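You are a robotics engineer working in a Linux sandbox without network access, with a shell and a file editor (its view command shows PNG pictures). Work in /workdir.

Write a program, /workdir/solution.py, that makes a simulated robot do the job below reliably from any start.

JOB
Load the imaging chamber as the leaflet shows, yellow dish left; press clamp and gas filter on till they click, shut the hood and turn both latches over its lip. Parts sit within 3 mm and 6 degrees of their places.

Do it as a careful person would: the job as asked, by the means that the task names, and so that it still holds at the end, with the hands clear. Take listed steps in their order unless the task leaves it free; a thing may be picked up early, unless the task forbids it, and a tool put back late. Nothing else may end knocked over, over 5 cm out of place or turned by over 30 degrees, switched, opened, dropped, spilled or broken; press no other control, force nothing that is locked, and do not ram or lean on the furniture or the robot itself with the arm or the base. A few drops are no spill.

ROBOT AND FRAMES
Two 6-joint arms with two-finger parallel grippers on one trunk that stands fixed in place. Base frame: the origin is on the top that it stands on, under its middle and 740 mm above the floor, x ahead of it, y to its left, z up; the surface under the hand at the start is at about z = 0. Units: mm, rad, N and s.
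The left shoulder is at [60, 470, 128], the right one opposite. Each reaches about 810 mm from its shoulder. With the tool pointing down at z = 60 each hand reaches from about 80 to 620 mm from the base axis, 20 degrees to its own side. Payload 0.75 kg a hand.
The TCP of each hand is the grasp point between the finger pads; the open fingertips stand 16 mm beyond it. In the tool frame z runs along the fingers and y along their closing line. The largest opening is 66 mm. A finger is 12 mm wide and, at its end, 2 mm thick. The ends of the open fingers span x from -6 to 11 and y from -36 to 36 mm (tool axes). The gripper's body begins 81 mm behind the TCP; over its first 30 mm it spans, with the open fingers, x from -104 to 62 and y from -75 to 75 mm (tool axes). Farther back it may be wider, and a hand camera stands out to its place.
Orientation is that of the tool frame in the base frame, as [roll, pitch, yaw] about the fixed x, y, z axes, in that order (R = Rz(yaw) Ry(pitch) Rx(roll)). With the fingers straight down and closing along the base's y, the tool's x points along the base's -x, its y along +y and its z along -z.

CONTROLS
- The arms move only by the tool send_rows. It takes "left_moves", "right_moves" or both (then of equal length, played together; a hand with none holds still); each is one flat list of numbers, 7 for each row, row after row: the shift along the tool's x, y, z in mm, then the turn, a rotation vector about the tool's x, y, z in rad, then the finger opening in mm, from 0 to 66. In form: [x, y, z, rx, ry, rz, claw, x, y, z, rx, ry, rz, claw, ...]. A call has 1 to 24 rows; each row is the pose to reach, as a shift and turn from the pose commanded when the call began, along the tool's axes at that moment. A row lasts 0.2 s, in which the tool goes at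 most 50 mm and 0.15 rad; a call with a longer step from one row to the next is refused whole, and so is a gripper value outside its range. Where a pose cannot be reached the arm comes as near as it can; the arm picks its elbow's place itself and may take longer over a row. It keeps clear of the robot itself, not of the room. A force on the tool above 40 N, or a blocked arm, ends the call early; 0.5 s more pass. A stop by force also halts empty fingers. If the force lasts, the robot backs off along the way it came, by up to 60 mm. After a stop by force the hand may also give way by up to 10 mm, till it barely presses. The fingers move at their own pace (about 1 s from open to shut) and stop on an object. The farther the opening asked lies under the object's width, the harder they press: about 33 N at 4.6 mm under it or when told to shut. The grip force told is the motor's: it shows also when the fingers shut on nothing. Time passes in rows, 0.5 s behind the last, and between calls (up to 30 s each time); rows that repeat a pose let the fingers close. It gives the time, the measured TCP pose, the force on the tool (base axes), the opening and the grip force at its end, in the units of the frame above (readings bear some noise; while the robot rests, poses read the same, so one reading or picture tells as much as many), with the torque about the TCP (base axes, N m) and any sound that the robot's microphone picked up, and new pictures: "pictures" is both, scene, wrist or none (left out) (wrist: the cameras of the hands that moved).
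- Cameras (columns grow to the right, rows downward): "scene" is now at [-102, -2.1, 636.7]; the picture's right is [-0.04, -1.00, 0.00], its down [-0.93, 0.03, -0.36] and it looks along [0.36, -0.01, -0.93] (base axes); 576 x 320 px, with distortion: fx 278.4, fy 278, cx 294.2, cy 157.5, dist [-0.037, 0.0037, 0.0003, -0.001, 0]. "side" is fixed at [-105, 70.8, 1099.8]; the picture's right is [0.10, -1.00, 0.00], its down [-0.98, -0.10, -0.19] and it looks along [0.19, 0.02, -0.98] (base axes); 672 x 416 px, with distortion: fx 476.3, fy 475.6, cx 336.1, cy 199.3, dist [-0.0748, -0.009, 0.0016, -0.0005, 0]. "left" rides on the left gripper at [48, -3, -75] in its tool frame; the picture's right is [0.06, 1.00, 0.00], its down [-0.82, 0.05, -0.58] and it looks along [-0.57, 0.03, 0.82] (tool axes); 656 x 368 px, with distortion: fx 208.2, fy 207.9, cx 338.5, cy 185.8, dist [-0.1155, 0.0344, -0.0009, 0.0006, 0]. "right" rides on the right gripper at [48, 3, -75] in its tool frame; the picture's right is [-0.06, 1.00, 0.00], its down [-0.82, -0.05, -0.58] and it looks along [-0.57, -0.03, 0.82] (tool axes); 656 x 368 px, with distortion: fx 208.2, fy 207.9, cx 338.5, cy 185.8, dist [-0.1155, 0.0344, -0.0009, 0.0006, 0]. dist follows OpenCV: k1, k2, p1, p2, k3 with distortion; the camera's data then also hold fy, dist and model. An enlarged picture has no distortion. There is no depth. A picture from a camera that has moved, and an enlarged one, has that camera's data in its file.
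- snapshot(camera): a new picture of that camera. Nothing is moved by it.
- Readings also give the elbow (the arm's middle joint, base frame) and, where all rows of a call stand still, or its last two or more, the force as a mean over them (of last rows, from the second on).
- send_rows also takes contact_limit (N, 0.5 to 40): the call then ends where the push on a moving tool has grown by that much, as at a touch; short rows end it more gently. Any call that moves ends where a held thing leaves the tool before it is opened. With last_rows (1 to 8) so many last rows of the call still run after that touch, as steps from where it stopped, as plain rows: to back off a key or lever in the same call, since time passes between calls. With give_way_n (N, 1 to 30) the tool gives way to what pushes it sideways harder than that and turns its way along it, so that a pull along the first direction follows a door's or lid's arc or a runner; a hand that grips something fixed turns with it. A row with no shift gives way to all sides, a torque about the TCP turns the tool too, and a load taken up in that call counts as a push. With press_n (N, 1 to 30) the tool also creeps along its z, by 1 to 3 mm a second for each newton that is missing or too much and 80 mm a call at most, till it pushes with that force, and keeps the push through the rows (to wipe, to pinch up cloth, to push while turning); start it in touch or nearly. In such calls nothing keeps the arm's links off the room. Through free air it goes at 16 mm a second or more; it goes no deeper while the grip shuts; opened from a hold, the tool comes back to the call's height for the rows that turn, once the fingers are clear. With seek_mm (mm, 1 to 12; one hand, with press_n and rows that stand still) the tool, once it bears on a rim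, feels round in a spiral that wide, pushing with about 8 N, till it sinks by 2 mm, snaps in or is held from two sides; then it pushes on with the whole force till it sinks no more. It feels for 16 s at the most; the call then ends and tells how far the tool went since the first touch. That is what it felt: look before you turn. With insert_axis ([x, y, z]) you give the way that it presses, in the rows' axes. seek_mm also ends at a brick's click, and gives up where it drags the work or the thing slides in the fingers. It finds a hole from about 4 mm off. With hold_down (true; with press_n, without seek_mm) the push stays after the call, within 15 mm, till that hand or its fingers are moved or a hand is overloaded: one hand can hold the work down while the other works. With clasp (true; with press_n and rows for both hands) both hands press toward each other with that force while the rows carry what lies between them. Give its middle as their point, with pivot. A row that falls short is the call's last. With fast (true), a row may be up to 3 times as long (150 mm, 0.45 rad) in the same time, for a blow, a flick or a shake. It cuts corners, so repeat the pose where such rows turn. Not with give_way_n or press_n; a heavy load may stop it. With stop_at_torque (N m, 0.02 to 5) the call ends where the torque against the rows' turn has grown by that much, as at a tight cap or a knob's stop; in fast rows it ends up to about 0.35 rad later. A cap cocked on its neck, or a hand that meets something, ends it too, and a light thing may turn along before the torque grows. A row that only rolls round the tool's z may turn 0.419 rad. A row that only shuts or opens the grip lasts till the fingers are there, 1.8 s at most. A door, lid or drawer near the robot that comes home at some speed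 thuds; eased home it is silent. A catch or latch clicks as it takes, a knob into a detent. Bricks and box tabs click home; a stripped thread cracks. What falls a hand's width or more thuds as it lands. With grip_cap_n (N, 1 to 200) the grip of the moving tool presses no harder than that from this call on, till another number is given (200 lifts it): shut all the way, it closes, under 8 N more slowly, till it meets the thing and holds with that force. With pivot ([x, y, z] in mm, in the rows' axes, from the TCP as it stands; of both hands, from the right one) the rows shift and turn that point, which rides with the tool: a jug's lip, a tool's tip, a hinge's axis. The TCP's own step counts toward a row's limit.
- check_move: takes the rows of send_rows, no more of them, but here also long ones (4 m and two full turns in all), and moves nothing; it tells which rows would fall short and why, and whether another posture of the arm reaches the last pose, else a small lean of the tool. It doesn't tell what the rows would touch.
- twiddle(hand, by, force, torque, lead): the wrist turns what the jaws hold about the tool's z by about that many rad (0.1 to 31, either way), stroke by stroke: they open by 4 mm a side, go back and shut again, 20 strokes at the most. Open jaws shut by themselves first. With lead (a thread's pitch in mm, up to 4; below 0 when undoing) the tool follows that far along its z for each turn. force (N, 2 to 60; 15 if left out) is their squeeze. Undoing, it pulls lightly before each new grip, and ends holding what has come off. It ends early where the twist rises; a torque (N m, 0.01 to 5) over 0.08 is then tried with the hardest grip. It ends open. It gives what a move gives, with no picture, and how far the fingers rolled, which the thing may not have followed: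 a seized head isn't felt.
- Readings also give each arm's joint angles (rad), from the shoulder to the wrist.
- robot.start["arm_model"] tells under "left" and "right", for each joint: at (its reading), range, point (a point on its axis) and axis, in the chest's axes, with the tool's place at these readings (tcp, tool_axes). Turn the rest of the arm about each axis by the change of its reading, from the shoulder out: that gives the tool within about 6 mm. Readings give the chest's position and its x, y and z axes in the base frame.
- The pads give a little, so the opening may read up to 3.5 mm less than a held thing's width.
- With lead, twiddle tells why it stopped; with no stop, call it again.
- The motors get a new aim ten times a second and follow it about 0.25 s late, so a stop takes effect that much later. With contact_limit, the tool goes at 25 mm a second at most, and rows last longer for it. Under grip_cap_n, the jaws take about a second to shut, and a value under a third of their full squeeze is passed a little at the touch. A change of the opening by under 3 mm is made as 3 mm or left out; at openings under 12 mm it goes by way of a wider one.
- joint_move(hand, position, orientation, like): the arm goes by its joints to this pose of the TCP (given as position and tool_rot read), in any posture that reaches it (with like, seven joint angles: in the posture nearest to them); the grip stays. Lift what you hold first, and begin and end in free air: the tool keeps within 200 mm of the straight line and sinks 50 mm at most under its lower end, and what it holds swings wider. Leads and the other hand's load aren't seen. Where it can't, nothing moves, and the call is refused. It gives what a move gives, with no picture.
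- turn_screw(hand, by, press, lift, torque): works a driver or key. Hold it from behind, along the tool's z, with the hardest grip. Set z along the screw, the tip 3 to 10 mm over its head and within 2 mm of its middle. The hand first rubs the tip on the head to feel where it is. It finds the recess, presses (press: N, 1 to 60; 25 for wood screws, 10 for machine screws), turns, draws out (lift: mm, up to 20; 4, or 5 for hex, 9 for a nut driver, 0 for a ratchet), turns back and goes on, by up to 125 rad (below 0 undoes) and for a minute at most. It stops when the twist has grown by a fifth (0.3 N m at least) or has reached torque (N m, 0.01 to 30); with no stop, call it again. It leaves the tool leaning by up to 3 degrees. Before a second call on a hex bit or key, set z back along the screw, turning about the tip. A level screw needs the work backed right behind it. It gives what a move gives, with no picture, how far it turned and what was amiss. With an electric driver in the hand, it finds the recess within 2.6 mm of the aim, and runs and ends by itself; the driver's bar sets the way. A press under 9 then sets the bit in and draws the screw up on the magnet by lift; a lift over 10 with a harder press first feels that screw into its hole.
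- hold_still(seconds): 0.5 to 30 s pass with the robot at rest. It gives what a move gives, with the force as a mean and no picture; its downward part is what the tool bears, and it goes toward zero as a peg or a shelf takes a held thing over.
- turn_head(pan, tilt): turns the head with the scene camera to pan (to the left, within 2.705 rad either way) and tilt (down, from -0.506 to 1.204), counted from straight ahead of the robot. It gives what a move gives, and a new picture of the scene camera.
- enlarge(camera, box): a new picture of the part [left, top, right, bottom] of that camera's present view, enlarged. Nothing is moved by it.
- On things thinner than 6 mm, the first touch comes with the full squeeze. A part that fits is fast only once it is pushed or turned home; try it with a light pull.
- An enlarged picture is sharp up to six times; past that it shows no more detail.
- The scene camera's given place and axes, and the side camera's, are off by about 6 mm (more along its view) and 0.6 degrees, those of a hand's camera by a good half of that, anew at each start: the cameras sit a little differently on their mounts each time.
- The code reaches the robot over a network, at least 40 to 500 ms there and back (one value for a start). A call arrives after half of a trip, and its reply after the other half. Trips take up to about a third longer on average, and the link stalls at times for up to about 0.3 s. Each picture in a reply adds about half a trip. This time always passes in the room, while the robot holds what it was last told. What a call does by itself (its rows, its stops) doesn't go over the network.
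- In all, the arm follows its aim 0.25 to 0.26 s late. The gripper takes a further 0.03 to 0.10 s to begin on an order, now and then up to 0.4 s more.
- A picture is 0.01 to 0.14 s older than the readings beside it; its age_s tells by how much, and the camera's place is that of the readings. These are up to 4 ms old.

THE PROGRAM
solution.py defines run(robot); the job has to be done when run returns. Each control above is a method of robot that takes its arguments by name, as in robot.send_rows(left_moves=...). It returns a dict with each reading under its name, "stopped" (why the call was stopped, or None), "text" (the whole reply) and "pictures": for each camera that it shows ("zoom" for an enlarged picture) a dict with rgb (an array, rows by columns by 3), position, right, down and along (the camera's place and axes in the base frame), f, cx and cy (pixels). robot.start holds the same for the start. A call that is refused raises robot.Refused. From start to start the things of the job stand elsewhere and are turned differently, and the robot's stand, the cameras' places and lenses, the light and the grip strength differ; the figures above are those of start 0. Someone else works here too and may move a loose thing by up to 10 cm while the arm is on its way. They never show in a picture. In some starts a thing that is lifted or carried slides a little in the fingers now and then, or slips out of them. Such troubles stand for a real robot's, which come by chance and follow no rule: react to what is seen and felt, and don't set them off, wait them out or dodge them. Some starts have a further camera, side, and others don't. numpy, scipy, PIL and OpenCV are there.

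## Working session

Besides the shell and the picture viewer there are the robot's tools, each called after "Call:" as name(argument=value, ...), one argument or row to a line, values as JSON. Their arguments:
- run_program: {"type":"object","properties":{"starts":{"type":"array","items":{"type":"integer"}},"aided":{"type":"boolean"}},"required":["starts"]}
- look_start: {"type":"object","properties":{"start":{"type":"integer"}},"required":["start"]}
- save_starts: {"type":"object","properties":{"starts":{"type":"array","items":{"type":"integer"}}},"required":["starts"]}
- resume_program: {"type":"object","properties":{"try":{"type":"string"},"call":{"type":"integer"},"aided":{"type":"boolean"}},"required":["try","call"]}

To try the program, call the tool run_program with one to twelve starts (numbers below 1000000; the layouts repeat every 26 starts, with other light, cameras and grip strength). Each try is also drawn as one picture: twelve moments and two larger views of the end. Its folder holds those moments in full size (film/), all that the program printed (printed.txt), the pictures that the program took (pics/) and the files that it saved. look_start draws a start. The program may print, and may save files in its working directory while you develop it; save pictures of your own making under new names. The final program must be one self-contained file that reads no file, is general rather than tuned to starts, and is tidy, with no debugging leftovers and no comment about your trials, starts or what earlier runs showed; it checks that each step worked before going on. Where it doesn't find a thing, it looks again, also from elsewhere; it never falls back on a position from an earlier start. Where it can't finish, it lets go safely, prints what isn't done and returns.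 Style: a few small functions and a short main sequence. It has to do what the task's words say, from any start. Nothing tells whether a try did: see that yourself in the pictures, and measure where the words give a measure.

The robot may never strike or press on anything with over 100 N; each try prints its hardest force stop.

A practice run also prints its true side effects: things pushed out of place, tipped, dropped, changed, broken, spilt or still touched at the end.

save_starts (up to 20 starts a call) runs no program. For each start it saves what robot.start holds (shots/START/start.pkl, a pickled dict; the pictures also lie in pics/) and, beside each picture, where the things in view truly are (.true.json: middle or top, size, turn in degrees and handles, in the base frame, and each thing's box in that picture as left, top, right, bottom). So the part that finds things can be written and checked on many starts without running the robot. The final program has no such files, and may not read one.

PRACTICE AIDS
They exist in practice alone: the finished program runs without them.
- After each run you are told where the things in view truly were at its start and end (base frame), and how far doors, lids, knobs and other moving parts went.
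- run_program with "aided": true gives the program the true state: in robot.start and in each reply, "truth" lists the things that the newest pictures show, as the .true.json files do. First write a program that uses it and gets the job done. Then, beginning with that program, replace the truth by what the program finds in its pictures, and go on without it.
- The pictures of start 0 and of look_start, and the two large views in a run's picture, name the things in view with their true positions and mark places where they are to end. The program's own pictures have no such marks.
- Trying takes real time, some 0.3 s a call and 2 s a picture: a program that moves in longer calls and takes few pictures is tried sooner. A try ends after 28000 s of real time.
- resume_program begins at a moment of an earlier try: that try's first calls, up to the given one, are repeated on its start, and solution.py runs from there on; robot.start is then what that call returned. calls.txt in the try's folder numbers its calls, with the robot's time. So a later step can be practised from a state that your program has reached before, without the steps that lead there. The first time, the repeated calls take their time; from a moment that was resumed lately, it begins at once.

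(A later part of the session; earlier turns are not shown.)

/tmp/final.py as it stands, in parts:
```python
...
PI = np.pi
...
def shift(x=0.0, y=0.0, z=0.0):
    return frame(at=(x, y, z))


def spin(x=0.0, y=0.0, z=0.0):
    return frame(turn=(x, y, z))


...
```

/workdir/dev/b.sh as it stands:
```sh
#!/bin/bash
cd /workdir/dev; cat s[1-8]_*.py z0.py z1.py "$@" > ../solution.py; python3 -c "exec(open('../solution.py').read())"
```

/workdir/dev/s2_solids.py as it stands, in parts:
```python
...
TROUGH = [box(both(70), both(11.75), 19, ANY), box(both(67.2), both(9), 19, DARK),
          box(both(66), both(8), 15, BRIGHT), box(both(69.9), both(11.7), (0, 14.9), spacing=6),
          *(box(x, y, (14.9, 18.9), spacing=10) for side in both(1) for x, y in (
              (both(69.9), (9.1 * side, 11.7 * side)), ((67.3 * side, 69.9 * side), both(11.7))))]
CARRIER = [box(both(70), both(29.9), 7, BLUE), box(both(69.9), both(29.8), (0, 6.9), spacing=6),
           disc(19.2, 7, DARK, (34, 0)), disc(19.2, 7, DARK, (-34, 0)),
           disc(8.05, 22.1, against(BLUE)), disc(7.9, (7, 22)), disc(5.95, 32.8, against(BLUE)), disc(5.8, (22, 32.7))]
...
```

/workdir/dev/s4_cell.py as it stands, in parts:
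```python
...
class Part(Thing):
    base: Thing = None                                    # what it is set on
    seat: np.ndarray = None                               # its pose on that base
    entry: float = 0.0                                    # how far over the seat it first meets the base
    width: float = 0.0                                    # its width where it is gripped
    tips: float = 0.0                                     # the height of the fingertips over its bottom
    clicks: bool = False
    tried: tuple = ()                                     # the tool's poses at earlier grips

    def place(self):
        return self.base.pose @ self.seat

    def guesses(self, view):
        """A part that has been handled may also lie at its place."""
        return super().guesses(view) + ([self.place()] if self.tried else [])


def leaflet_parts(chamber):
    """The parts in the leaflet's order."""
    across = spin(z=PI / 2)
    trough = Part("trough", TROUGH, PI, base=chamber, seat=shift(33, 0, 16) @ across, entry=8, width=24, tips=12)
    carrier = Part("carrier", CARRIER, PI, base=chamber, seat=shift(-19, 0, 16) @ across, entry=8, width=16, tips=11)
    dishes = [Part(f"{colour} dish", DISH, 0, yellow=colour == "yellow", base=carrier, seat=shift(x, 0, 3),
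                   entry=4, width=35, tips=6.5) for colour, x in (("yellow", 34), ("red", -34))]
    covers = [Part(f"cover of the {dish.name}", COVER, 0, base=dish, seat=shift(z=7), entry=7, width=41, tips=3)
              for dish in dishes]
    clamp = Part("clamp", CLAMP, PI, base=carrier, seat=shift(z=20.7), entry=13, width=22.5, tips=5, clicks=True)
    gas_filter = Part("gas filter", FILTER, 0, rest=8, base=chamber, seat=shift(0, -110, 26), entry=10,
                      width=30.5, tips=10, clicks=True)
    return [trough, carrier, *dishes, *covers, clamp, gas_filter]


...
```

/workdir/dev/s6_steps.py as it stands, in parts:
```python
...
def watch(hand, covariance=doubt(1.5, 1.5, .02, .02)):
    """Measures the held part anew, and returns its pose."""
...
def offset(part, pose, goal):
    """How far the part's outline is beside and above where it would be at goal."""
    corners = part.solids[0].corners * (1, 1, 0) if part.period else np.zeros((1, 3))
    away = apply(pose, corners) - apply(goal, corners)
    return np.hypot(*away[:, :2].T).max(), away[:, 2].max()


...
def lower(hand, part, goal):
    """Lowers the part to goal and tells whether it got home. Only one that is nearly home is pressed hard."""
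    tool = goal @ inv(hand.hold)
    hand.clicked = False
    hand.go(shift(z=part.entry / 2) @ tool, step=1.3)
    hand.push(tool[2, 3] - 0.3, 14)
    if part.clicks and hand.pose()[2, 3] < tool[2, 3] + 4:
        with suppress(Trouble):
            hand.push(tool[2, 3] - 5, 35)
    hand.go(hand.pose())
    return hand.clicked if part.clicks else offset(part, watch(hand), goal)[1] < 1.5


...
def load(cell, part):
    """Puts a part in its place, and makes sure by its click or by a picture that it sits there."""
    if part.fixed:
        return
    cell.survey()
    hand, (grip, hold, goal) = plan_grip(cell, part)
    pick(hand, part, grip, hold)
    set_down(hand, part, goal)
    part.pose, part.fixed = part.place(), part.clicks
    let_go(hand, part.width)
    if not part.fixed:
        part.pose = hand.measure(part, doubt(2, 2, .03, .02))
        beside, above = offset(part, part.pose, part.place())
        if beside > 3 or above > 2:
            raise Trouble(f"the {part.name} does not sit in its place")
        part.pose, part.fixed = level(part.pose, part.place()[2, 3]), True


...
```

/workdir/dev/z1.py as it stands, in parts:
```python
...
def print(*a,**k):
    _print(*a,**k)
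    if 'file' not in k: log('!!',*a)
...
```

Call:
run_program(
  starts=[24,20,13,17,39,40,41,42,43,44,45,50],
  aided=true,
)

```text
start 24: the program ran to its end; ended at 819 s after 466 calls; force stops 0; side effects: none; picture: runs/046_start24/film.png
truly, at the start (base frame, mm): wick trough middle [225.0, 343.0, 10.0], turned -83.0 degrees; dish carrier middle [148.0, 261.0, 17.0], turned -90.0 degrees; imaging dish middle [14.0, -122.0, 7.0], turned -78.0 degrees; dish cover middle [184.0, -148.0, 5.0], turned -83.0 degrees; imaging dish middle [75.0, -175.0, 7.0], turned -99.0 degrees; dish cover middle [118.0, -265.0, 5.0], turned -118.0 degrees; dish clamp middle [-2.0, 229.0, 8.0], turned -100.0 degrees; gas filter middle [308.0, -186.0, 24.0], turned -111.0 degrees; leaflet middle [374.0, 327.0, 133.0], turned -88.0 degrees; filter peg middle [308.0, -186.0, 7.0], turned -111.0 degrees
truly, at the end (base frame, mm): wick trough middle [198.0, 70.0, 26.0], turned -90.0 degrees; dish carrier middle [146.0, 69.0, 33.0], turned -90.0 degrees; imaging dish middle [146.0, 104.0, 26.0], turned -63.0 degrees; dish cover middle [146.0, 103.0, 31.0], turned -96.0 degrees; imaging dish middle [146.0, 36.0, 26.0], turned -99.0 degrees; dish cover middle [145.0, 36.0, 31.0], turned -117.0 degrees; dish clamp middle [146.0, 69.0, 45.0], turned -91.0 degrees; gas filter middle [165.0, -40.0, 42.0], turned -111.0 degrees; leaflet middle [374.0, 327.0, 133.0], turned -88.0 degrees; filter peg middle [308.0, -186.0, 7.0], turned -111.0 degrees; left hood latch middle [88.0, 125.0, 38.0], turned to 90.0 degrees (shut 90.0, open 0.0)
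truly, parts that move: chamber hood turns from 0 (shut) to 105 (open) degrees: 105 at the start, -0 to 105 on the way, -0 at the end; left hood latch turns from 90 (shut) to 0 (open) degrees: 0 at the start, 0 to 90 on the way, 90 at the end; right hood latch turns from 90 (shut) to 0 (open) degrees: 0 at the start, 0 to 90 on the way, 90 at the end
The chamber is loaded, shut and latched.

start 20: the program ran to its end; ended at 901 s after 549 calls; force stops 0; side effects: none; picture: runs/046_start20/film.png
truly, at the start (base frame, mm): wick trough middle [322.0, 189.0, 10.0], turned -93.0 degrees; dish carrier middle [210.0, 242.0, 17.0], turned -100.0 degrees; imaging dish middle [58.0, -219.0, 7.0], turned -110.0 degrees; dish cover middle [178.0, -197.0, 5.0], turned -75.0 degrees; imaging dish middle [50.0, -140.0, 7.0], turned -89.0 degrees; dish cover middle [161.0, -295.0, 5.0], turned -88.0 degrees; dish clamp middle [77.0, 246.0, 8.0], turned -110.0 degrees; gas filter middle [294.0, -219.0, 24.0], turned -94.0 degrees; chamber hood middle [316.0, 20.0, 85.0], turned to 105.0 degrees (shut 0.0, open 105.0); left hood latch middle [137.0, 76.0, 38.0], turned to 0.0 degrees (shut 90.0, open 0.0); right hood latch middle [137.0, -36.0, 38.0], turned to 0.0 degrees (shut 90.0, open 0.0); filter peg middle [294.0, -219.0, 7.0], turned -94.0 degrees; leaflet middle [455.0, 382.0, 133.0], turned -90.0 degrees
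truly, at the end (base frame, mm): wick trough middle [248.0, 20.0, 26.0], turned -90.0 degrees; dish carrier middle [195.0, 20.0, 33.0], turned -90.0 degrees; imaging dish middle [195.0, 54.0, 26.0], turned -109.0 degrees; dish cover middle [195.0, 55.0, 31.0], turned -75.0 degrees; imaging dish middle [195.0, -14.0, 26.0], turned -88.0 degrees; dish cover middle [195.0, -14.0, 31.0], turned -97.0 degrees; dish clamp middle [195.0, 20.0, 45.0], turned -90.0 degrees; gas filter middle [215.0, -90.0, 42.0], turned -94.0 degrees; leaflet middle [455.0, 382.0, 133.0], turned -90.0 degrees; filter peg middle [294.0, -219.0, 7.0], turned -94.0 degrees
truly, parts that move: chamber hood turns from 0 (shut) to 105 (open) degrees: 105 at the start, -0 to 105 on the way, -0 at the end; left hood latch turns from 90 (shut) to 0 (open) degrees: 0 at the start, 0 to 90 on the way, 90 at the end; right hood latch turns from 90 (shut) to 0 (open) degrees: 0 at the start, 0 to 90 on the way, 90 at the end
the trough does not sit in its place
the cover of the red dish has been moved
The chamber is loaded, shut and latched.

start 13: the program ran to its end; ended at 894 s after 542 calls; force stops 0; side effects: none; picture: runs/046_start13/film.png
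truly, at the start (base frame, mm): wick trough middle [284.0, 242.0, 10.0], turned -89.0 degrees; dish carrier middle [154.0, 323.0, 17.0], turned -86.0 degrees; imaging dish middle [81.0, -207.0, 7.0], turned -61.0 degrees; dish cover middle [195.0, -159.0, 5.0], turned -91.0 degrees; imaging dish middle [18.0, -85.0, 7.0], turned -122.0 degrees; dish cover middle [221.0, -250.0, 5.0], turned -102.0 degrees; dish clamp middle [33.0, 290.0, 8.0], turned -67.0 degrees; gas filter middle [263.0, -112.0, 24.0], turned -101.0 degrees; chamber hood middle [266.0, 70.0, 85.0], turned to 105.0 degrees (shut 0.0, open 105.0); filter peg middle [263.0, -112.0, 7.0], turned -101.0 degrees; right hood latch middle [87.0, 14.0, 38.0], turned to 0.0 degrees (shut 90.0, open 0.0); left hood latch middle [87.0, 126.0, 38.0], turned to 0.0 degrees (shut 90.0, open 0.0); leaflet middle [420.0, 308.0, 133.0], turned -93.0 degrees
truly, at the end (base frame, mm): wick trough middle [197.0, 70.0, 26.0], turned -90.0 degrees; dish carrier middle [145.0, 69.0, 33.0], turned -90.0 degrees; imaging dish middle [145.0, 104.0, 26.0], turned -63.0 degrees; dish cover middle [145.0, 105.0, 31.0], turned -93.0 degrees; imaging dish middle [146.0, 35.0, 26.0], turned -122.0 degrees; dish cover middle [145.0, 35.0, 31.0], turned -102.0 degrees; dish clamp middle [145.0, 69.0, 45.0], turned -90.0 degrees; gas filter middle [165.0, -40.0, 42.0], turned -132.0 degrees; leaflet middle [420.0, 308.0, 133.0], turned -93.0 degrees; filter peg middle [262.0, -113.0, 7.0], turned -101.0 degrees; left hood latch middle [88.0, 125.0, 38.0], turned to 90.0 degrees (shut 90.0, open 0.0)
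truly, parts that move: chamber hood turns from 0 (shut) to 105 (open) degrees: 105 at the start, -0 to 105 on the way, -0 at the end; right hood latch turns from 90 (shut) to 0 (open) degrees: 0 at the start, 0 to 90 on the way, 90 at the end; left hood latch turns from 90 (shut) to 0 (open) degrees: 0 at the start, 0 to 90 on the way, 90 at the end
the trough is not where it was
the carrier has slid or turned in the fingers
The chamber is loaded, shut and latched.

start 17: the program ran to its end; ended at 755 s after 477 calls; force stops 0; side effects: none; picture: runs/046_start17/film.png
truly, at the start (base frame, mm): wick trough middle [244.0, 158.0, 10.0], turned -96.0 degrees; dish carrier middle [168.0, 190.0, 17.0], turned -82.0 degrees; imaging dish middle [93.0, -296.0, 7.0], turned -81.0 degrees; dish cover middle [198.0, -209.0, 5.0], turned -84.0 degrees; imaging dish middle [-5.0, -220.0, 7.0], turned -64.0 degrees; dish cover middle [263.0, -344.0, 5.0], turned -105.0 degrees; dish clamp middle [38.0, 124.0, 8.0], turned -117.0 degrees; gas filter middle [369.0, -190.0, 24.0], turned -113.0 degrees; chamber hood middle [266.0, -30.0, 85.0], turned to 105.0 degrees (shut 0.0, open 105.0); left hood latch middle [87.0, 26.0, 38.0], turned to 0.0 degrees (shut 90.0, open 0.0); right hood latch middle [87.0, -86.0, 38.0], turned to 0.0 degrees (shut 90.0, open 0.0); filter peg middle [369.0, -190.0, 7.0], turned -113.0 degrees; leaflet middle [406.0, 308.0, 133.0], turned -96.0 degrees
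truly, at the end (base frame, mm): wick trough middle [198.0, -30.0, 26.0], turned -90.0 degrees; dish carrier middle [146.0, -31.0, 33.0], turned -90.0 degrees; imaging dish middle [146.0, 4.0, 26.0], turned -78.0 degrees; dish cover middle [146.0, 4.0, 31.0], turned -84.0 degrees; imaging dish middle [146.0, -64.0, 26.0], turned -63.0 degrees; dish cover middle [146.0, -64.0, 31.0], turned -135.0 degrees; dish clamp middle [146.0, -31.0, 45.0], turned -90.0 degrees; gas filter middle [165.0, -140.0, 42.0], turned -113.0 degrees; leaflet middle [406.0, 308.0, 133.0], turned -96.0 degrees; filter peg middle [369.0, -190.0, 7.0], turned -113.0 degrees
truly, parts that move: chamber hood turns from 0 (shut) to 105 (open) degrees: 105 at the start, -0 to 105 on the way, -0 at the end; left hood latch turns from 90 (shut) to 0 (open) degrees: 0 at the start, 0 to 90 on the way, 90 at the end; right hood latch turns from 90 (shut) to 0 (open) degrees: 0 at the start, 0 to 90 on the way, 90 at the end
the cover of the yellow dish is not where it was
The chamber is loaded, shut and latched.

start 39: the program ran to its end; ended at 778 s after 486 calls; force stops 0; side effects: none; picture: runs/046_start39/film.png
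truly, at the start (base frame, mm): wick trough middle [284.0, 242.0, 10.0], turned -89.0 degrees; dish carrier middle [154.0, 323.0, 17.0], turned -86.0 degrees; imaging dish middle [81.0, -207.0, 7.0], turned -61.0 degrees; dish cover middle [195.0, -159.0, 5.0], turned -91.0 degrees; imaging dish middle [18.0, -85.0, 7.0], turned -122.0 degrees; dish cover middle [221.0, -249.0, 5.0], turned -101.0 degrees; dish clamp middle [33.0, 290.0, 8.0], turned -67.0 degrees; gas filter middle [263.0, -112.0, 24.0], turned -101.0 degrees; leaflet middle [420.0, 308.0, 133.0], turned -93.0 degrees; filter peg middle [263.0, -112.0, 7.0], turned -101.0 degrees
truly, at the end (base frame, mm): wick trough middle [198.0, 70.0, 26.0], turned -90.0 degrees; dish carrier middle [146.0, 69.0, 33.0], turned -90.0 degrees; imaging dish middle [146.0, 104.0, 26.0], turned -78.0 degrees; dish cover middle [146.0, 105.0, 31.0], turned -105.0 degrees; imaging dish middle [146.0, 35.0, 26.0], turned -122.0 degrees; dish cover middle [146.0, 35.0, 31.0], turned -101.0 degrees; dish clamp middle [146.0, 69.0, 45.0], turned -90.0 degrees; gas filter middle [165.0, -40.0, 42.0], turned -133.0 degrees; leaflet middle [420.0, 308.0, 133.0], turned -93.0 degrees; filter peg middle [263.0, -113.0, 7.0], turned -101.0 degrees; left hood latch middle [88.0, 125.0, 38.0], turned to 90.0 degrees (shut 90.0, open 0.0)
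truly, parts that move: chamber hood turns from 0 (shut) to 105 (open) degrees: 105 at the start, -0 to 105 on the way, -0 at the end; left hood latch turns from 90 (shut) to 0 (open) degrees: 0 at the start, 0 to 90 on the way, 90 at the end; right hood latch turns from 90 (shut) to 0 (open) degrees: 0 at the start, 0 to 90 on the way, 90 at the end
The chamber is loaded, shut and latched.

start 40: the program ran to its end; ended at 866 s after 451 calls; force stops 0; side effects: none; picture: runs/046_start40/film.png
truly, at the start (base frame, mm): wick trough middle [280.0, 255.0, 10.0], turned -92.0 degrees; dish carrier middle [216.0, 292.0, 17.0], turned -87.0 degrees; imaging dish middle [53.0, -230.0, 7.0], turned -73.0 degrees; dish cover middle [131.0, -192.0, 5.0], turned -123.0 degrees; imaging dish middle [61.0, -92.0, 7.0], turned -129.0 degrees; dish cover middle [238.0, -276.0, 5.0], turned -118.0 degrees; dish clamp middle [30.0, 205.0, 8.0], turned -102.0 degrees; gas filter middle [293.0, -178.0, 24.0], turned -72.0 degrees; chamber hood middle [316.0, 20.0, 85.0], turned to 105.0 degrees (shut 0.0, open 105.0); right hood latch middle [137.0, -36.0, 38.0], turned to 0.0 degrees (shut 90.0, open 0.0); left hood latch middle [137.0, 76.0, 38.0], turned to 0.0 degrees (shut 90.0, open 0.0); filter peg middle [293.0, -178.0, 7.0], turned -72.0 degrees; leaflet middle [440.0, 351.0, 133.0], turned -97.0 degrees
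truly, at the end (base frame, mm): wick trough middle [247.0, 20.0, 26.0], turned -90.0 degrees; dish carrier middle [196.0, 19.0, 33.0], turned -90.0 degrees; imaging dish middle [196.0, 53.0, 26.0], turned -73.0 degrees; dish cover middle [196.0, 52.0, 31.0], turned -123.0 degrees; imaging dish middle [196.0, -15.0, 26.0], turned -159.0 degrees; dish cover middle [196.0, -16.0, 31.0], turned -117.0 degrees; dish clamp middle [196.0, 19.0, 45.0], turned -90.0 degrees; gas filter middle [215.0, -90.0, 42.0], turned -88.0 degrees; leaflet middle [440.0, 351.0, 133.0], turned -97.0 degrees; filter peg middle [293.0, -178.0, 7.0], turned -72.0 degrees
truly, parts that move: chamber hood turns from 0 (shut) to 105 (open) degrees: 105 at the start, -0 to 105 on the way, -0 at the end; right hood latch turns from 90 (shut) to 0 (open) degrees: 0 at the start, 0 to 90 on the way, 90 at the end; left hood latch turns from 90 (shut) to 0 (open) degrees: 0 at the start, 0 to 90 on the way, 90 at the end
The chamber is loaded, shut and latched.

start 41: the program ran to its end; ended at 722 s after 476 calls; force stops 0; side effects: none; picture: runs/046_start41/film.png
truly, at the start (base frame, mm): wick trough middle [281.0, 209.0, 10.0], turned -85.0 degrees; dish carrier middle [194.0, 290.0, 17.0], turned -77.0 degrees; imaging dish middle [108.0, -296.0, 7.0], turned -107.0 degrees; dish cover middle [218.0, -199.0, 5.0], turned -67.0 degrees; imaging dish middle [19.0, -136.0, 7.0], turned -78.0 degrees; dish cover middle [236.0, -270.0, 5.0], turned -81.0 degrees; dish clamp middle [81.0, 223.0, 8.0], turned -122.0 degrees; gas filter middle [305.0, -180.0, 24.0], turned -64.0 degrees; chamber hood middle [316.0, 20.0, 85.0], turned to 105.0 degrees (shut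 0.0, open 105.0); left hood latch middle [137.0, 76.0, 38.0], turned to 0.0 degrees (shut 90.0, open 0.0); right hood latch middle [137.0, -36.0, 38.0], turned to 0.0 degrees (shut 90.0, open 0.0); leaflet middle [449.0, 365.0, 133.0], turned -100.0 degrees; filter peg middle [305.0, -180.0, 7.0], turned -64.0 degrees
truly, at the end (base frame, mm): wick trough middle [247.0, 20.0, 26.0], turned -90.0 degrees; dish carrier middle [197.0, 19.0, 33.0], turned -90.0 degrees; imaging dish middle [197.0, 54.0, 26.0], turned -107.0 degrees; dish cover middle [198.0, 54.0, 31.0], turned -83.0 degrees; imaging dish middle [197.0, -14.0, 26.0], turned -108.0 degrees; dish cover middle [197.0, -14.0, 31.0], turned -111.0 degrees; dish clamp middle [197.0, 19.0, 45.0], turned -90.0 degrees; gas filter middle [215.0, -90.0, 42.0], turned -80.0 degrees; leaflet middle [449.0, 365.0, 133.0], turned -100.0 degrees; filter peg middle [305.0, -180.0, 7.0], turned -64.0 degrees
truly, parts that move: chamber hood turns from 0 (shut) to 105 (open) degrees: 105 at the start, -0 to 105 on the way, -0 at the end; left hood latch turns from 90 (shut) to 0 (open) degrees: 0 at the start, 0 to 90 on the way, 90 at the end; right hood latch turns from 90 (shut) to 0 (open) degrees: 0 at the start, 0 to 90 on the way, 90 at the end
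The chamber is loaded, shut and latched.

start 42: the program ran to its end; ended at 773 s after 482 calls; force stops 0; side effects: none; picture: runs/046_start42/film.png
truly, at the start (base frame, mm): wick trough middle [286.0, 230.0, 10.0], turned -90.0 degrees; dish carrier middle [203.0, 282.0, 17.0], turned -106.0 degrees; imaging dish middle [121.0, -301.0, 7.0], turned -66.0 degrees; dish cover middle [212.0, -176.0, 5.0], turned -97.0 degrees; imaging dish middle [43.0, -114.0, 7.0], turned -82.0 degrees; dish cover middle [131.0, -226.0, 5.0], turned -100.0 degrees; dish clamp middle [78.0, 226.0, 8.0], turned -80.0 degrees; gas filter middle [280.0, -231.0, 24.0], turned -108.0 degrees; chamber hood middle [316.0, 20.0, 85.0], turned to 105.0 degrees (shut 0.0, open 105.0); filter peg middle [280.0, -231.0, 7.0], turned -108.0 degrees; leaflet middle [426.0, 363.0, 133.0], turned -91.0 degrees; right hood latch middle [137.0, -36.0, 38.0], turned to 0.0 degrees (shut 90.0, open 0.0); left hood latch middle [137.0, 76.0, 38.0], turned to 0.0 degrees (shut 90.0, open 0.0)
truly, at the end (base frame, mm): wick trough middle [247.0, 19.0, 26.0], turned -90.0 degrees; dish carrier middle [196.0, 19.0, 33.0], turned -90.0 degrees; imaging dish middle [196.0, 53.0, 26.0], turned -68.0 degrees; dish cover middle [196.0, -15.0, 31.0], turned -98.0 degrees; imaging dish middle [196.0, -15.0, 26.0], turned -68.0 degrees; dish cover middle [196.0, 52.0, 31.0], turned -101.0 degrees; dish clamp middle [196.0, 19.0, 45.0], turned -91.0 degrees; gas filter middle [215.0, -90.0, 42.0], turned -109.0 degrees; leaflet middle [426.0, 363.0, 133.0], turned -91.0 degrees; filter peg middle [280.0, -231.0, 7.0], turned -108.0 degrees
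truly, parts that move: chamber hood turns from 0 (shut) to 105 (open) degrees: 105 at the start, -0 to 105 on the way, -0 at the end; right hood latch turns from 90 (shut) to 0 (open) degrees: 0 at the start, 0 to 90 on the way, 90 at the end; left hood latch turns from 90 (shut) to 0 (open) degrees: 0 at the start, 0 to 90 on the way, 90 at the end
The chamber is loaded, shut and latched.

start 43: the program ran to its end; ended at 790 s after 454 calls; force stops 0; side effects: none; picture: runs/046_start43/film.png
truly, at the start (base frame, mm): wick trough middle [244.0, 158.0, 10.0], turned -96.0 degrees; dish carrier middle [168.0, 190.0, 17.0], turned -82.0 degrees; imaging dish middle [93.0, -296.0, 7.0], turned -81.0 degrees; dish cover middle [198.0, -209.0, 5.0], turned -84.0 degrees; imaging dish middle [-5.0, -220.0, 7.0], turned -64.0 degrees; dish cover middle [263.0, -344.0, 5.0], turned -105.0 degrees; dish clamp middle [38.0, 124.0, 8.0], turned -117.0 degrees; gas filter middle [369.0, -190.0, 24.0], turned -113.0 degrees; leaflet middle [406.0, 308.0, 133.0], turned -96.0 degrees; filter peg middle [369.0, -190.0, 7.0], turned -113.0 degrees; chamber hood middle [266.0, -30.0, 85.0], turned to 105.0 degrees (shut 0.0, open 105.0); right hood latch middle [87.0, -86.0, 38.0], turned to 0.0 degrees (shut 90.0, open 0.0)
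truly, at the end (base frame, mm): wick trough middle [197.0, -30.0, 26.0], turned -90.0 degrees; dish carrier middle [147.0, -31.0, 33.0], turned -90.0 degrees; imaging dish middle [146.0, 3.0, 26.0], turned -51.0 degrees; dish cover middle [147.0, 2.0, 31.0], turned -54.0 degrees; imaging dish middle [146.0, -65.0, 26.0], turned -94.0 degrees; dish cover middle [146.0, -65.0, 31.0], turned -135.0 degrees; dish clamp middle [147.0, -31.0, 45.0], turned -90.0 degrees; gas filter middle [165.0, -140.0, 42.0], turned -112.0 degrees; leaflet middle [406.0, 308.0, 133.0], turned -96.0 degrees; filter peg middle [369.0, -190.0, 7.0], turned -113.0 degrees
truly, parts that move: chamber hood turns from 0 (shut) to 105 (open) degrees: 105 at the start, -0 to 105 on the way, -0 at the end; right hood latch turns from 90 (shut) to 0 (open) degrees: 0 at the start, 0 to 90 on the way, 90 at the end; left hood latch turns from 90 (shut) to 0 (open) degrees: 0 at the start, 0 to 90 on the way, 90 at the end
The chamber is loaded, shut and latched.

start 44: the program ran to its end; ended at 714 s after 456 calls; force stops 0; side effects: none; picture: runs/046_start44/film.png
truly, at the start (base frame, mm): wick trough middle [275.0, 296.0, 10.0], turned -88.0 degrees; dish carrier middle [206.0, 218.0, 17.0], turned -89.0 degrees; imaging dish middle [23.0, -196.0, 7.0], turned -116.0 degrees; dish cover middle [267.0, -166.0, 5.0], turned -81.0 degrees; imaging dish middle [92.0, -161.0, 7.0], turned -81.0 degrees; dish cover middle [327.0, -295.0, 5.0], turned -111.0 degrees; dish clamp middle [18.0, 244.0, 8.0], turned -76.0 degrees; gas filter middle [337.0, -194.0, 24.0], turned -93.0 degrees; chamber hood middle [316.0, 20.0, 85.0], turned to 105.0 degrees (shut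 0.0, open 105.0); leaflet middle [436.0, 377.0, 133.0], turned -87.0 degrees; right hood latch middle [137.0, -36.0, 38.0], turned to 0.0 degrees (shut 90.0, open 0.0); left hood latch middle [137.0, 76.0, 38.0], turned to 0.0 degrees (shut 90.0, open 0.0); filter peg middle [337.0, -194.0, 7.0], turned -93.0 degrees
truly, at the end (base frame, mm): wick trough middle [247.0, 20.0, 26.0], turned -90.0 degrees; dish carrier middle [197.0, 19.0, 33.0], turned -90.0 degrees; imaging dish middle [197.0, 53.0, 26.0], turned -116.0 degrees; dish cover middle [196.0, 53.0, 31.0], turned -98.0 degrees; imaging dish middle [197.0, -14.0, 26.0], turned -110.0 degrees; dish cover middle [196.0, -15.0, 31.0], turned -141.0 degrees; dish clamp middle [197.0, 19.0, 45.0], turned -90.0 degrees; gas filter middle [215.0, -90.0, 42.0], turned -93.0 degrees; leaflet middle [436.0, 377.0, 133.0], turned -87.0 degrees; filter peg middle [336.0, -195.0, 7.0], turned -93.0 degrees
truly, parts that move: chamber hood turns from 0 (shut) to 105 (open) degrees: 105 at the start, -0 to 105 on the way, -0 at the end; right hood latch turns from 90 (shut) to 0 (open) degrees: 0 at the start, 0 to 90 on the way, 90 at the end; left hood latch turns from 90 (shut) to 0 (open) degrees: 0 at the start, 0 to 90 on the way, 90 at the end
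The chamber is loaded, shut and latched.

start 45: the program ran to its end; ended at 797 s after 485 calls; force stops 0; side effects: none; picture: runs/046_start45/film.png
truly, at the start (base frame, mm): wick trough middle [315.0, 282.0, 10.0], turned -101.0 degrees; dish carrier middle [212.0, 228.0, 17.0], turned -91.0 degrees; imaging dish middle [35.0, -196.0, 7.0], turned -123.0 degrees; dish cover middle [265.0, -222.0, 5.0], turned -97.0 degrees; imaging dish middle [145.0, -205.0, 7.0], turned -85.0 degrees; dish cover middle [113.0, -306.0, 5.0], turned -59.0 degrees; dish clamp middle [18.0, 167.0, 8.0], turned -81.0 degrees; gas filter middle [359.0, -184.0, 24.0], turned -59.0 degrees; chamber hood middle [316.0, 20.0, 85.0], turned to 105.0 degrees (shut 0.0, open 105.0); filter peg middle [359.0, -184.0, 7.0], turned -59.0 degrees; right hood latch middle [137.0, -36.0, 38.0], turned to 0.0 degrees (shut 90.0, open 0.0); left hood latch middle [137.0, 76.0, 38.0], turned to 0.0 degrees (shut 90.0, open 0.0); leaflet middle [465.0, 409.0, 133.0], turned -91.0 degrees
truly, at the end (base frame, mm): wick trough middle [247.0, 19.0, 26.0], turned -90.0 degrees; dish carrier middle [197.0, 19.0, 33.0], turned -90.0 degrees; imaging dish middle [196.0, 53.0, 26.0], turned -122.0 degrees; dish cover middle [196.0, 53.0, 31.0], turned -112.0 degrees; imaging dish middle [197.0, -14.0, 26.0], turned -115.0 degrees; dish cover middle [196.0, -14.0, 31.0], turned -103.0 degrees; dish clamp middle [197.0, 19.0, 45.0], turned -90.0 degrees; gas filter middle [215.0, -90.0, 42.0], turned -58.0 degrees; leaflet middle [465.0, 409.0, 133.0], turned -91.0 degrees; filter peg middle [357.0, -185.0, 7.0], turned -59.0 degrees
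truly, parts that move: chamber hood turns from 0 (shut) to 105 (open) degrees: 105 at the start, -0 to 105 on the way, -0 at the end; right hood latch turns from 90 (shut) to 0 (open) degrees: 0 at the start, 0 to 90 on the way, 90 at the end; left hood latch turns from 90 (shut) to 0 (open) degrees: 0 at the start, 0 to 90 on the way, 90 at the end
The chamber is loaded, shut and latched.

start 50: the program ran to its end; ended at 721 s after 458 calls; force stops 0; side effects: none; picture: runs/046_start50/film.png
truly, at the start (base frame, mm): wick trough middle [225.0, 343.0, 10.0], turned -83.0 degrees; dish carrier middle [148.0, 261.0, 17.0], turned -90.0 degrees; imaging dish middle [14.0, -122.0, 7.0], turned -78.0 degrees; dish cover middle [184.0, -148.0, 5.0], turned -83.0 degrees; imaging dish middle [75.0, -175.0, 7.0], turned -99.0 degrees; dish cover middle [118.0, -265.0, 5.0], turned -118.0 degrees; dish clamp middle [-2.0, 229.0, 8.0], turned -100.0 degrees; gas filter middle [308.0, -186.0, 24.0], turned -111.0 degrees; leaflet middle [374.0, 327.0, 133.0], turned -88.0 degrees; chamber hood middle [266.0, 70.0, 85.0], turned to 105.0 degrees (shut 0.0, open 105.0); filter peg middle [308.0, -186.0, 7.0], turned -111.0 degrees; left hood latch middle [87.0, 126.0, 38.0], turned to 0.0 degrees (shut 90.0, open 0.0)
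truly, at the end (base frame, mm): wick trough middle [197.0, 70.0, 26.0], turned -90.0 degrees; dish carrier middle [146.0, 70.0, 33.0], turned -90.0 degrees; imaging dish middle [147.0, 104.0, 26.0], turned -77.0 degrees; dish cover middle [145.0, 36.0, 31.0], turned -83.0 degrees; imaging dish middle [146.0, 36.0, 26.0], turned -101.0 degrees; dish cover middle [147.0, 104.0, 31.0], turned -132.0 degrees; dish clamp middle [146.0, 70.0, 45.0], turned -90.0 degrees; gas filter middle [165.0, -40.0, 42.0], turned -111.0 degrees; leaflet middle [374.0, 327.0, 133.0], turned -88.0 degrees; filter peg middle [308.0, -186.0, 7.0], turned -111.0 degrees; left hood latch middle [88.0, 125.0, 38.0], turned to 90.0 degrees (shut 90.0, open 0.0)
truly, parts that move: chamber hood turns from 0 (shut) to 105 (open) degrees: 105 at the start, -0 to 105 on the way, -0 at the end; left hood latch turns from 90 (shut) to 0 (open) degrees: 0 at the start, 0 to 90 on the way, 90 at the end; right hood latch turns from 90 (shut) to 0 (open) degrees: 0 at the start, 0 to 90 on the way, 90 at the end
The chamber is loaded, shut and latched.
```

```bash
cd /workdir; python3 dev/stats.py runs/046_*; grep -n -A75 ">> set_down trough" runs/046_start20/log.txt | grep -v "look err\|marks" | cut -c1-170 | head -90
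```

```text
046_start13 Fmax 28@clamp mark 0.46#61 othe 0.64#2 LEAF 0.96#6 TROU 0.03#20 CARR 0.26#66 DISH 0.47#50 COVE 0.36#160 CLAM 0.81#205 FILT 0.62#221 HOOD 0.13#230 LATC 0.83#243
    seated 0.5/-0.1 0.4/1.3 0.4/0.2 0.8/0.3 1.8/0.1 0.6/-0.5 | relower {} | ['!! the trough is not where it was@trough', '!! the carrier has slid or turned in the fingers@carrier', '!! The chamber is loaded, shut and latched.@turn_latch right latch']
046_start17 Fmax 32@clamp mark 0.01#182 othe 0.66#2 LEAF 0.54#88 TROU 0.73#26 CARR 0.72#59 DISH 0.47#63 COVE 0.00#122 CLAM 0.78#183 FILT 0.58#194 HOOD 0.10#216 LATC 0.93#227
    seated 0.3/-0.1 0.5/0.4 0.4/-0.0 0.8/0.2 0.3/-0.2 1.1/-0.4 | relower {} | ['!! the cover of the yellow dish is not where it was@c.yellow dish', '!! The chamber is loaded, shut and latched.@turn_latch right latch']
046_start20 Fmax 30@clamp mark 0.27#124 othe 0.65#4 LEAF 0.98#6 TROU 0.65#19 CARR 0.69#84 DISH 0.45#36 COVE 0.00#165 CLAM 0.72#201 FILT 0.60#215 HOOD 0.00#226 LATC 0.46#241
    seated 1.1/2.7 0.5/1.9 0.7/0.1 0.3/0.0 0.3/0.1 1.6/-0.1 1.0/-0.3 | relower {'trough': 2} | ['!! the trough does not sit in its place@trough', '!! the cover of the red dish has been moved@c.red dish', '!! The chamber is loaded, shut and latched.@turn_latch right latch']
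046_start24 Fmax 30@clamp mark 0.13#185 othe 0.62#2 LEAF 0.98#6 TROU 0.58#29 CARR 0.86#50 DISH 0.51#37 COVE 0.33#126 CLAM 0.79#173 FILT 0.56#186 HOOD 0.05#199 LATC 0.47#216
    seated 1.3/1.1 0.7/0.0 0.1/-0.2 0.2/0.0 0.6/-0.5 0.8/-0.3 | relower {} | ['!! The chamber is loaded, shut and latched.@turn_latch right latch']
046_start39 Fmax 28@yellow dish mark 0.44#49 othe 0.63#2 LEAF 0.04#6 TROU 0.63#27 CARR 0.58#60 DISH 0.50#38 COVE 0.62#132 CLAM 0.75#179 FILT 0.60#190 HOOD 0.06#207 LATC 0.50#222
    seated 0.2/0.2 0.3/0.6 0.5/0.2 0.5/0.2 1.4/-0.0 0.5/-0.6 | relower {'clamp': 2} | ['!! The chamber is loaded, shut and latched.@turn_latch right latch']
046_start40 Fmax 27@shut_hood mark 0.06#168 othe 0.64#4 LEAF 0.98#6 TROU 0.58#30 CARR 0.75#61 DISH 0.48#72 COVE 0.64#128 CLAM 0.73#171 FILT 0.65#185 HOOD 0.00#196 LATC 0.45#211
    seated 1.4/1.2 0.5/0.3 0.2/-0.6 0.1/-0.2 0.9/-1.0 0.8/-0.8 | relower {} | ['!! The chamber is loaded, shut and latched.@turn_latch right latch']
046_start41 Fmax 24@shut_hood mark 0.03#166 othe 0.64#4 LEAF 0.98#6 TROU 0.80#7 CARR 0.85#50 DISH 0.49#61 COVE 0.28#152 CLAM 0.74#175 FILT 0.58#185 HOOD 0.04#203 LATC 0.76#224
    seated 0.5/0.7 0.5/-0.2 0.6/0.2 1.6/-0.0 1.7/-0.1 1.2/-0.2 | relower {'clamp': 2} | ['!! The chamber is loaded, shut and latched.@turn_latch right latch']
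046_start42 Fmax 28@clamp mark 0.46#78 othe 0.66#2 LEAF 0.25#7 TROU 0.00#21 CARR 0.83#87 DISH 0.57#66 COVE 0.57#173 CLAM 0.76#199 FILT 0.57#205 HOOD 0.00#223 LATC 0.89#238
    seated 0.5/-0.1 0.2/0.4 0.1/-0.2 0.2/-0.0 0.7/-0.9 0.8/-0.6 | relower {} | ['!! The chamber is loaded, shut and latched.@turn_latch right latch']
046_start43 Fmax 28@clamp mark 0.02#163 othe 0.64#4 LEAF 0.98#6 TROU 0.83#7 CARR 0.78#58 DISH 0.45#62 COVE 0.71#123 CLAM 0.79#170 FILT 0.60#182 HOOD 0.15#193 LATC 0.94#204
    seated 0.8/0.9 0.4/-0.3 0.8/-0.1 0.9/-0.1 0.4/-1.2 0.8/-0.7 | relower {} | ['!! The chamber is loaded, shut and latched.@turn_latch right latch']
046_start44 Fmax 27@shut_hood mark 0.44#54 othe 0.66#2 LEAF 0.97#6 TROU 0.48#29 CARR 0.66#63 DISH 0.48#74 COVE 0.62#130 CLAM 0.72#173 FILT 0.66#187 HOOD 0.00#198 LATC 0.73#213
    seated 1.4/1.0 0.5/0.4 1.0/-0.2 0.6/0.1 0.2/-0.8 0.3/-0.5 | relower {} | ['!! The chamber is loaded, shut and latched.@turn_latch right latch']
046_start45 Fmax 25@yellow dish mark 0.07#183 othe 0.65#2 LEAF 0.98#6 TROU 0.58#33 CARR 0.67#60 DISH 0.39#64 COVE 0.56#126 CLAM 0.70#174 FILT 0.60#188 HOOD 0.00#199 LATC 0.40#214
    seated 1.1/1.2 0.5/-0.2 0.5/-0.5 1.0/-0.1 1.0/-1.0 0.7/-0.6 | relower {} | ['!! The chamber is loaded, shut and latched.@turn_latch right latch']
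046_start50 Fmax 27@clamp mark 0.00#158 othe 0.65#2 LEAF 0.00#6 TROU 0.78#22 CARR 0.79#58 DISH 0.49#86 COVE 0.62#144 CLAM 0.75#165 FILT 0.55#175 HOOD 0.00#194 LATC 0.46#209
    seated 0.4/0.1 0.3/0.4 0.8/0.4 0.3/0.2 0.8/-0.4 1.3/-0.5 | relower {} | ['!! The chamber is loaded, shut and latched.@turn_latch right latch']
73:>> set_down trough
74-left t=94 rows 20 at [240.5  53.3  84.9] F [-4.8 14.  -3. ] open 23.1 
75-left t=94 rows 1 at [240.6  53.   85.3] F [-4.1 12.2 -2.1] open 23.1 
78-    fit 25 TROUGH q=0.71 n=292 d=[0.1 0.7 1. ] [ 0.6 -1.2  0.1]
79-left t=97 rows 8 at [240.9  53.3  65.5] F [ 0.4 -2.   4. ] open 23.1 
80-  settled miss [ 0.8 -0.2  2. ] [-0.1 -0.3  0. ] sag [  0.2 -13.9  -7.3   0.4  -0.2   0. ]
81-left t=98 rows 1 at [240.8  53.4  65.3] F [ 0.4 -0.5  3.4] open 23.1 
84-    fit 27 TROUGH q=0.68 n=292 d=[ 0.   0.1 -0.1] [ 0.1 -0.  -0. ]
85->> line_up
86-left t=101 rows 6 at [241.   54.8  55.2] F [ 0.7 -1.5  4.5] open 23.1 
87-left t=103 rows 7 at [241.5  53.5  55.8] F [ 2.  -2.   4.1] open 23.1 
88-  settled miss [-0.2  0.6  0.7] [ 0.1 -0.1  0.3] sag [ -0.7 -16.3  -6.9   2.6   0.   -3. ]
89-left t=104 rows 1 at [241.4  53.6  55.5] F [ 0.3 -1.6  4.3] open 23.1 
92-    fit 29 TROUGH q=0.68 n=292 d=[-0.  0. -0.] [0. 0. 0.]
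93->> offset trough
94-   offset 0.59 -0.54 [-0.1 -0.4 -0.6] [ 0.   0.1 -0.2]
95->> lower trough
96-left t=106 rows 7 at [241.7  53.6  48.7] F [ 2.3 -4.1  4.5] open 23.1 
97-left t=107 rows 1 at [242.2  53.6  47. ] F [ 1.4 -2.4  4.6] open 23.1 
98-left t=108 rows 1 at [242.3  53.6  45.9] F [ 1.2 -2.3  5.5] open 23.1 
99-left t=109 rows 1 at [242.3  53.6  45.6] F [ 0.8 -2.6  9. ] open 23.1 
100-left t=110 rows 1 at [242.4  53.5  45.5] F [ 1.2 -1.5  9.9] open 23.1 
101-left t=111 rows 1 at [242.5  53.3  45.4] F [ 1.1 -1.1 13. ] open 23.1 
102-left t=112 rows 1 at [242.6  53.1  45.4] F [-0.1  0.4 14.3] open 23.1 
103-left t=113 rows 2 at [242.6  52.6  45. ] F [ 1.7 -7.2  6.3] open 23.1 
104-left t=114 rows 1 at [242.7  52.6  45. ] F [ 2.3 -7.   6.8] open 23.1 
107-    fit 31 TROUGH q=0.66 n=291 d=[-0.   0.1 -0.4] [0.6 0.1 0. ]
108->> offset trough
109-   offset 2.37 0.51 [ 1.6 -1.5  0.3] [ 0.1 -0.4 -0.2]
110->> let_go
111-left t=116 rows 1 at [242.8  52.6  45. ] F [ 0.6 -2.3 -0.6] open 33.2 
112-left t=118 rows 6 at [240.   53.7  66.6] F [ 0.9 -0.3 -7.5] open 33.2 
113-left t=119 rows 1 at [240.1  53.5  67. ] F [ 1.6 -0.6 -8. ] open 33.2 
116-    fit 33 TROUGH q=0.68 n=310 d=[-0.4  0.4  1.4] [ 0.9 -1.   0.4]
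117->> offset trough
118-   offset 1.05 2.69 [-0.4  0.4  1.4] [ 0.9 -1.   0.4]
119-!! the trough does not sit in its place
120->> let_go
121-left t=121 rows 1 at [240.1  52.9  67.3] F [ 0.   0.7 -0.2] open 42.2 
122-left t=123 rows 6 at [235.7  53.5  89.8] F [ 1.  -0.2 -7.9] open 42.2 
123-left t=130 rows 26 at [248.7 469.2 260.7] F [-5.3 -0.3 -7.1] open 42.2 
124->> load trough
125-    fit 34 TROUGH q=0.74 n=266 d=[-0.6 -0.4 -0.1] [-0.  -0.   0.4]
126-    fit 35 CARRIER q=0.87 n=253 d=[0.1 0.1 0.1] [-0.  -0.   0.1]
127-    fit 36 DISH q=0.45 n=100 d=[ 0.3 -0.6  0. ] [-0. -0.  0.]
128-    fit 37 DISH q=0.55 n=100 d=[ 0.4 -0.5  0. ] [-0. -0.  0.]
129-    fit 38 COVER q=0.91 n=102 d=[-1.   0.5 -0.1] [0. 0. 0.]
130-    fit 39 COVER q=0.89 n=102 d=[-0.8  0.7 -0.1] [ 0.  0. -0.]
131-    fit 40 CLAMP q=0.94 n=220 d=[ 0.   0.2 -0. ] [-0.  0. -0.]
132-    fit 41 FILTER q=0.65 n=49 d=[-0.3  0.  -0. ] [-0. -0. -0.]
133->> plan_grip trough
134-   plan right yaw 90.0 lean -0.0 [47.6  2.8 27.8] seat yaw 90.0 2.9s
135->> pick trough
136-right t=134 rows 1 at [ 248.5 -482.9  254.7] F [ 0.6  0.2 -0.3] open 40.0 
137-right t=135 rows 1 at [ 248.5 -482.9  254.7] F [ 0.4 -0.3  0. ] open 40.0 
140-right t=143 rows 32 at [241.4  57.2  87.4] F [ -5.4 -22.2  -2.3] open 40.0 
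141-right t=144 rows 1 at [241.4  57.3  87.4] F [ -6.7 -20.5  -3.1] open 40.0 
144-    fit 44 TROUGH q=0.84 n=188 d=[-0.  -1.7 -0.3] [-0.   0.  -0.1]
145->> offset trough
146-   offset 1.73 1.06 [-0.  -1.7 -0.3] [-0.9  1.  -0.1]
147-right t=147 rows 8 at [241.3  55.3  63.5] F [ 2.3 12.9  2.3] open 40.0 
148-right t=149 rows 8 at [241.7  56.1  65.7] F [ 0.2  0.5 -0.2] open 40.0 
--
174:>> set_down trough
175-right t=168 rows 4 at [238.1  57.4  69.9] F [ 6.6 25.6 -1. ] open 23.5 
176-right t=169 rows 1 at [238.2  57.4  70.1] F [ 6.7 25.8 -0.9] open 23.5 
179-    fit 52 TROUGH q=0.92 n=170 d=[-0.1 -0.2 -0.5] [0.7 0.8 0.3]
180-right t=171 rows 6 at [240.1  58.2  68.6] F [0.1 1.  3.2] open 23.5 
181-  settled miss [-0.1  0.2  1.2] [ 0.  -0.1  0.2] sag [  0.5 -16.8 -17.5  -1.1   7.2  -2. ]
182-right t=172 rows 1 at [240.1  58.1  68.3] F [1.4 0.6 3.5] open 23.5 
185-    fit 54 TROUGH q=0.82 n=170 d=[ 0. -0.  0.] [ 0. -0.  0.]
186->> line_up
187-right t=174 rows 6 at [240.1  56.9  59.5] F [0.9 1.6 4. ] open 23.5 
188-  settled miss [-0.3  0.2 -0.7] [0.2 0.  0.1] sag [  0.5 -17.9 -14.2  -0.5   3.3  -1.8]
189-right t=175 rows 1 at [240.   56.8  59.2] F [-0.5  1.6  3. ] open 23.5 
192-    fit 56 TROUGH q=0.82 n=169 d=[ 0.1 -0.1 -0. ] [ 0.3 -0.1  0.1]
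193->> offset trough
194-   offset 0.52 1.03 [ 0.2 -0.5  0.8] [ 0.2 -0.1  0. ]
195->> lower trough
196-right t=178 rows 8 at [240.3  57.5  51.4] F [-1.1 -6.6  3.3] open 23.5 
197-right t=179 rows 1 at [240.4  57.9  50.1] F [-0.2  1.5  4.7] open 23.5 
198-right t=180 rows 1 at [240.8  57.6  48.3] F [2.6 2.7 3.8] open 23.5 
199-right t=181 rows 1 at [240.9  57.7  47.5] F [-0.9 -4.2  3.9] open 23.5 
200-right t=182 rows 1 at [241.   57.7  47.4] F [ 0.  -0.4  7.3] open 23.5 
201-right t=182 rows 1 at [241.   58.   47.3] F [0.2 2.4 8.8] open 23.5 
202-right t=183 rows 1 at [241.   58.3  47.2] F [ 3.1 12.7 12.8] open 23.5 
203-right t=184 rows 1 at [241.   58.6  47.2] F [ 0.9  4.1 12.3] open 23.5 
204-right t=185 rows 1 at [241.1  58.7  47.2] F [ 0.8  3.4 14.5] open 23.5 
205-right t=186 rows 2 at [241.1  58.7  47.2] F [1.1 2.6 8.3] open 23.5 
206-right t=187 rows 1 at [241.1  58.7  47.2] F [1.1 2.8 6.9] open 23.5 
```

```bash
cd /workdir/dev; python3 - <<'E'
def sub(f,a,b):
    s=open(f).read(); assert s.count(a)==1,(f,a); open(f,'w').write(s.replace(a,b))
sub('s6_steps.py','offset(part, watch(hand), goal)[1] < 1.5','offset(part, watch(hand), goal)[1] < part.leeway')
sub('s6_steps.py','if beside > 3 or above > 2:','if beside > 3 or above > part.leeway + 0.5:')
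sub('s4_cell.py','''    clicks: bool = False
''','''    leeway: float = 1.5                                   # how much too high it may seem when it is home
    clicks: bool = False
''')
sub('s4_cell.py','''    across = spin(z=PI / 2)
    trough = Part("trough", TROUGH, PI, base=chamber, seat=shift(33, 0, 16) @ across, entry=8, width=24, tips=12)
    carrier = Part("carrier", CARRIER, PI, base=chamber, seat=shift(-19, 0, 16) @ across, entry=8, width=16, tips=11)
''','''    insert = partial(Part, period=PI, base=chamber, entry=8, leeway=2.8)
    trough = insert("trough", TROUGH, seat=shift(33, 0, 16) @ spin(z=PI / 2), width=24, tips=12)
    carrier = insert("carrier", CARRIER, seat=shift(-19, 0, 16) @ spin(z=PI / 2), width=16, tips=11)
''')
E
cat > zc.py <<'E'

_done=set(); _plan=plan_grip
def plan_grip(cell,part):
    if part.name=='yellow dish':
        red=cell.parts[3]
        if 1 not in _done:
            _done.add(1); part.pose,red.pose=red.pose,part.pose; print('TEST: dishes swapped')
        elif 2 not in _done:
            _done.add(2); d=(red.pose-part.pose)[:3,3]; d/=np.linalg.norm(d)
            part.pose=shift(*np.cross(d,(0,0,1))*45*np.sign(np.cross(d,(0,0,1))[0]))@red.pose; red.pose=None; print('TEST: beside the red one')
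    return _plan(cell,part)
E
./b.sh zc.py
```

```text
(no output)
```

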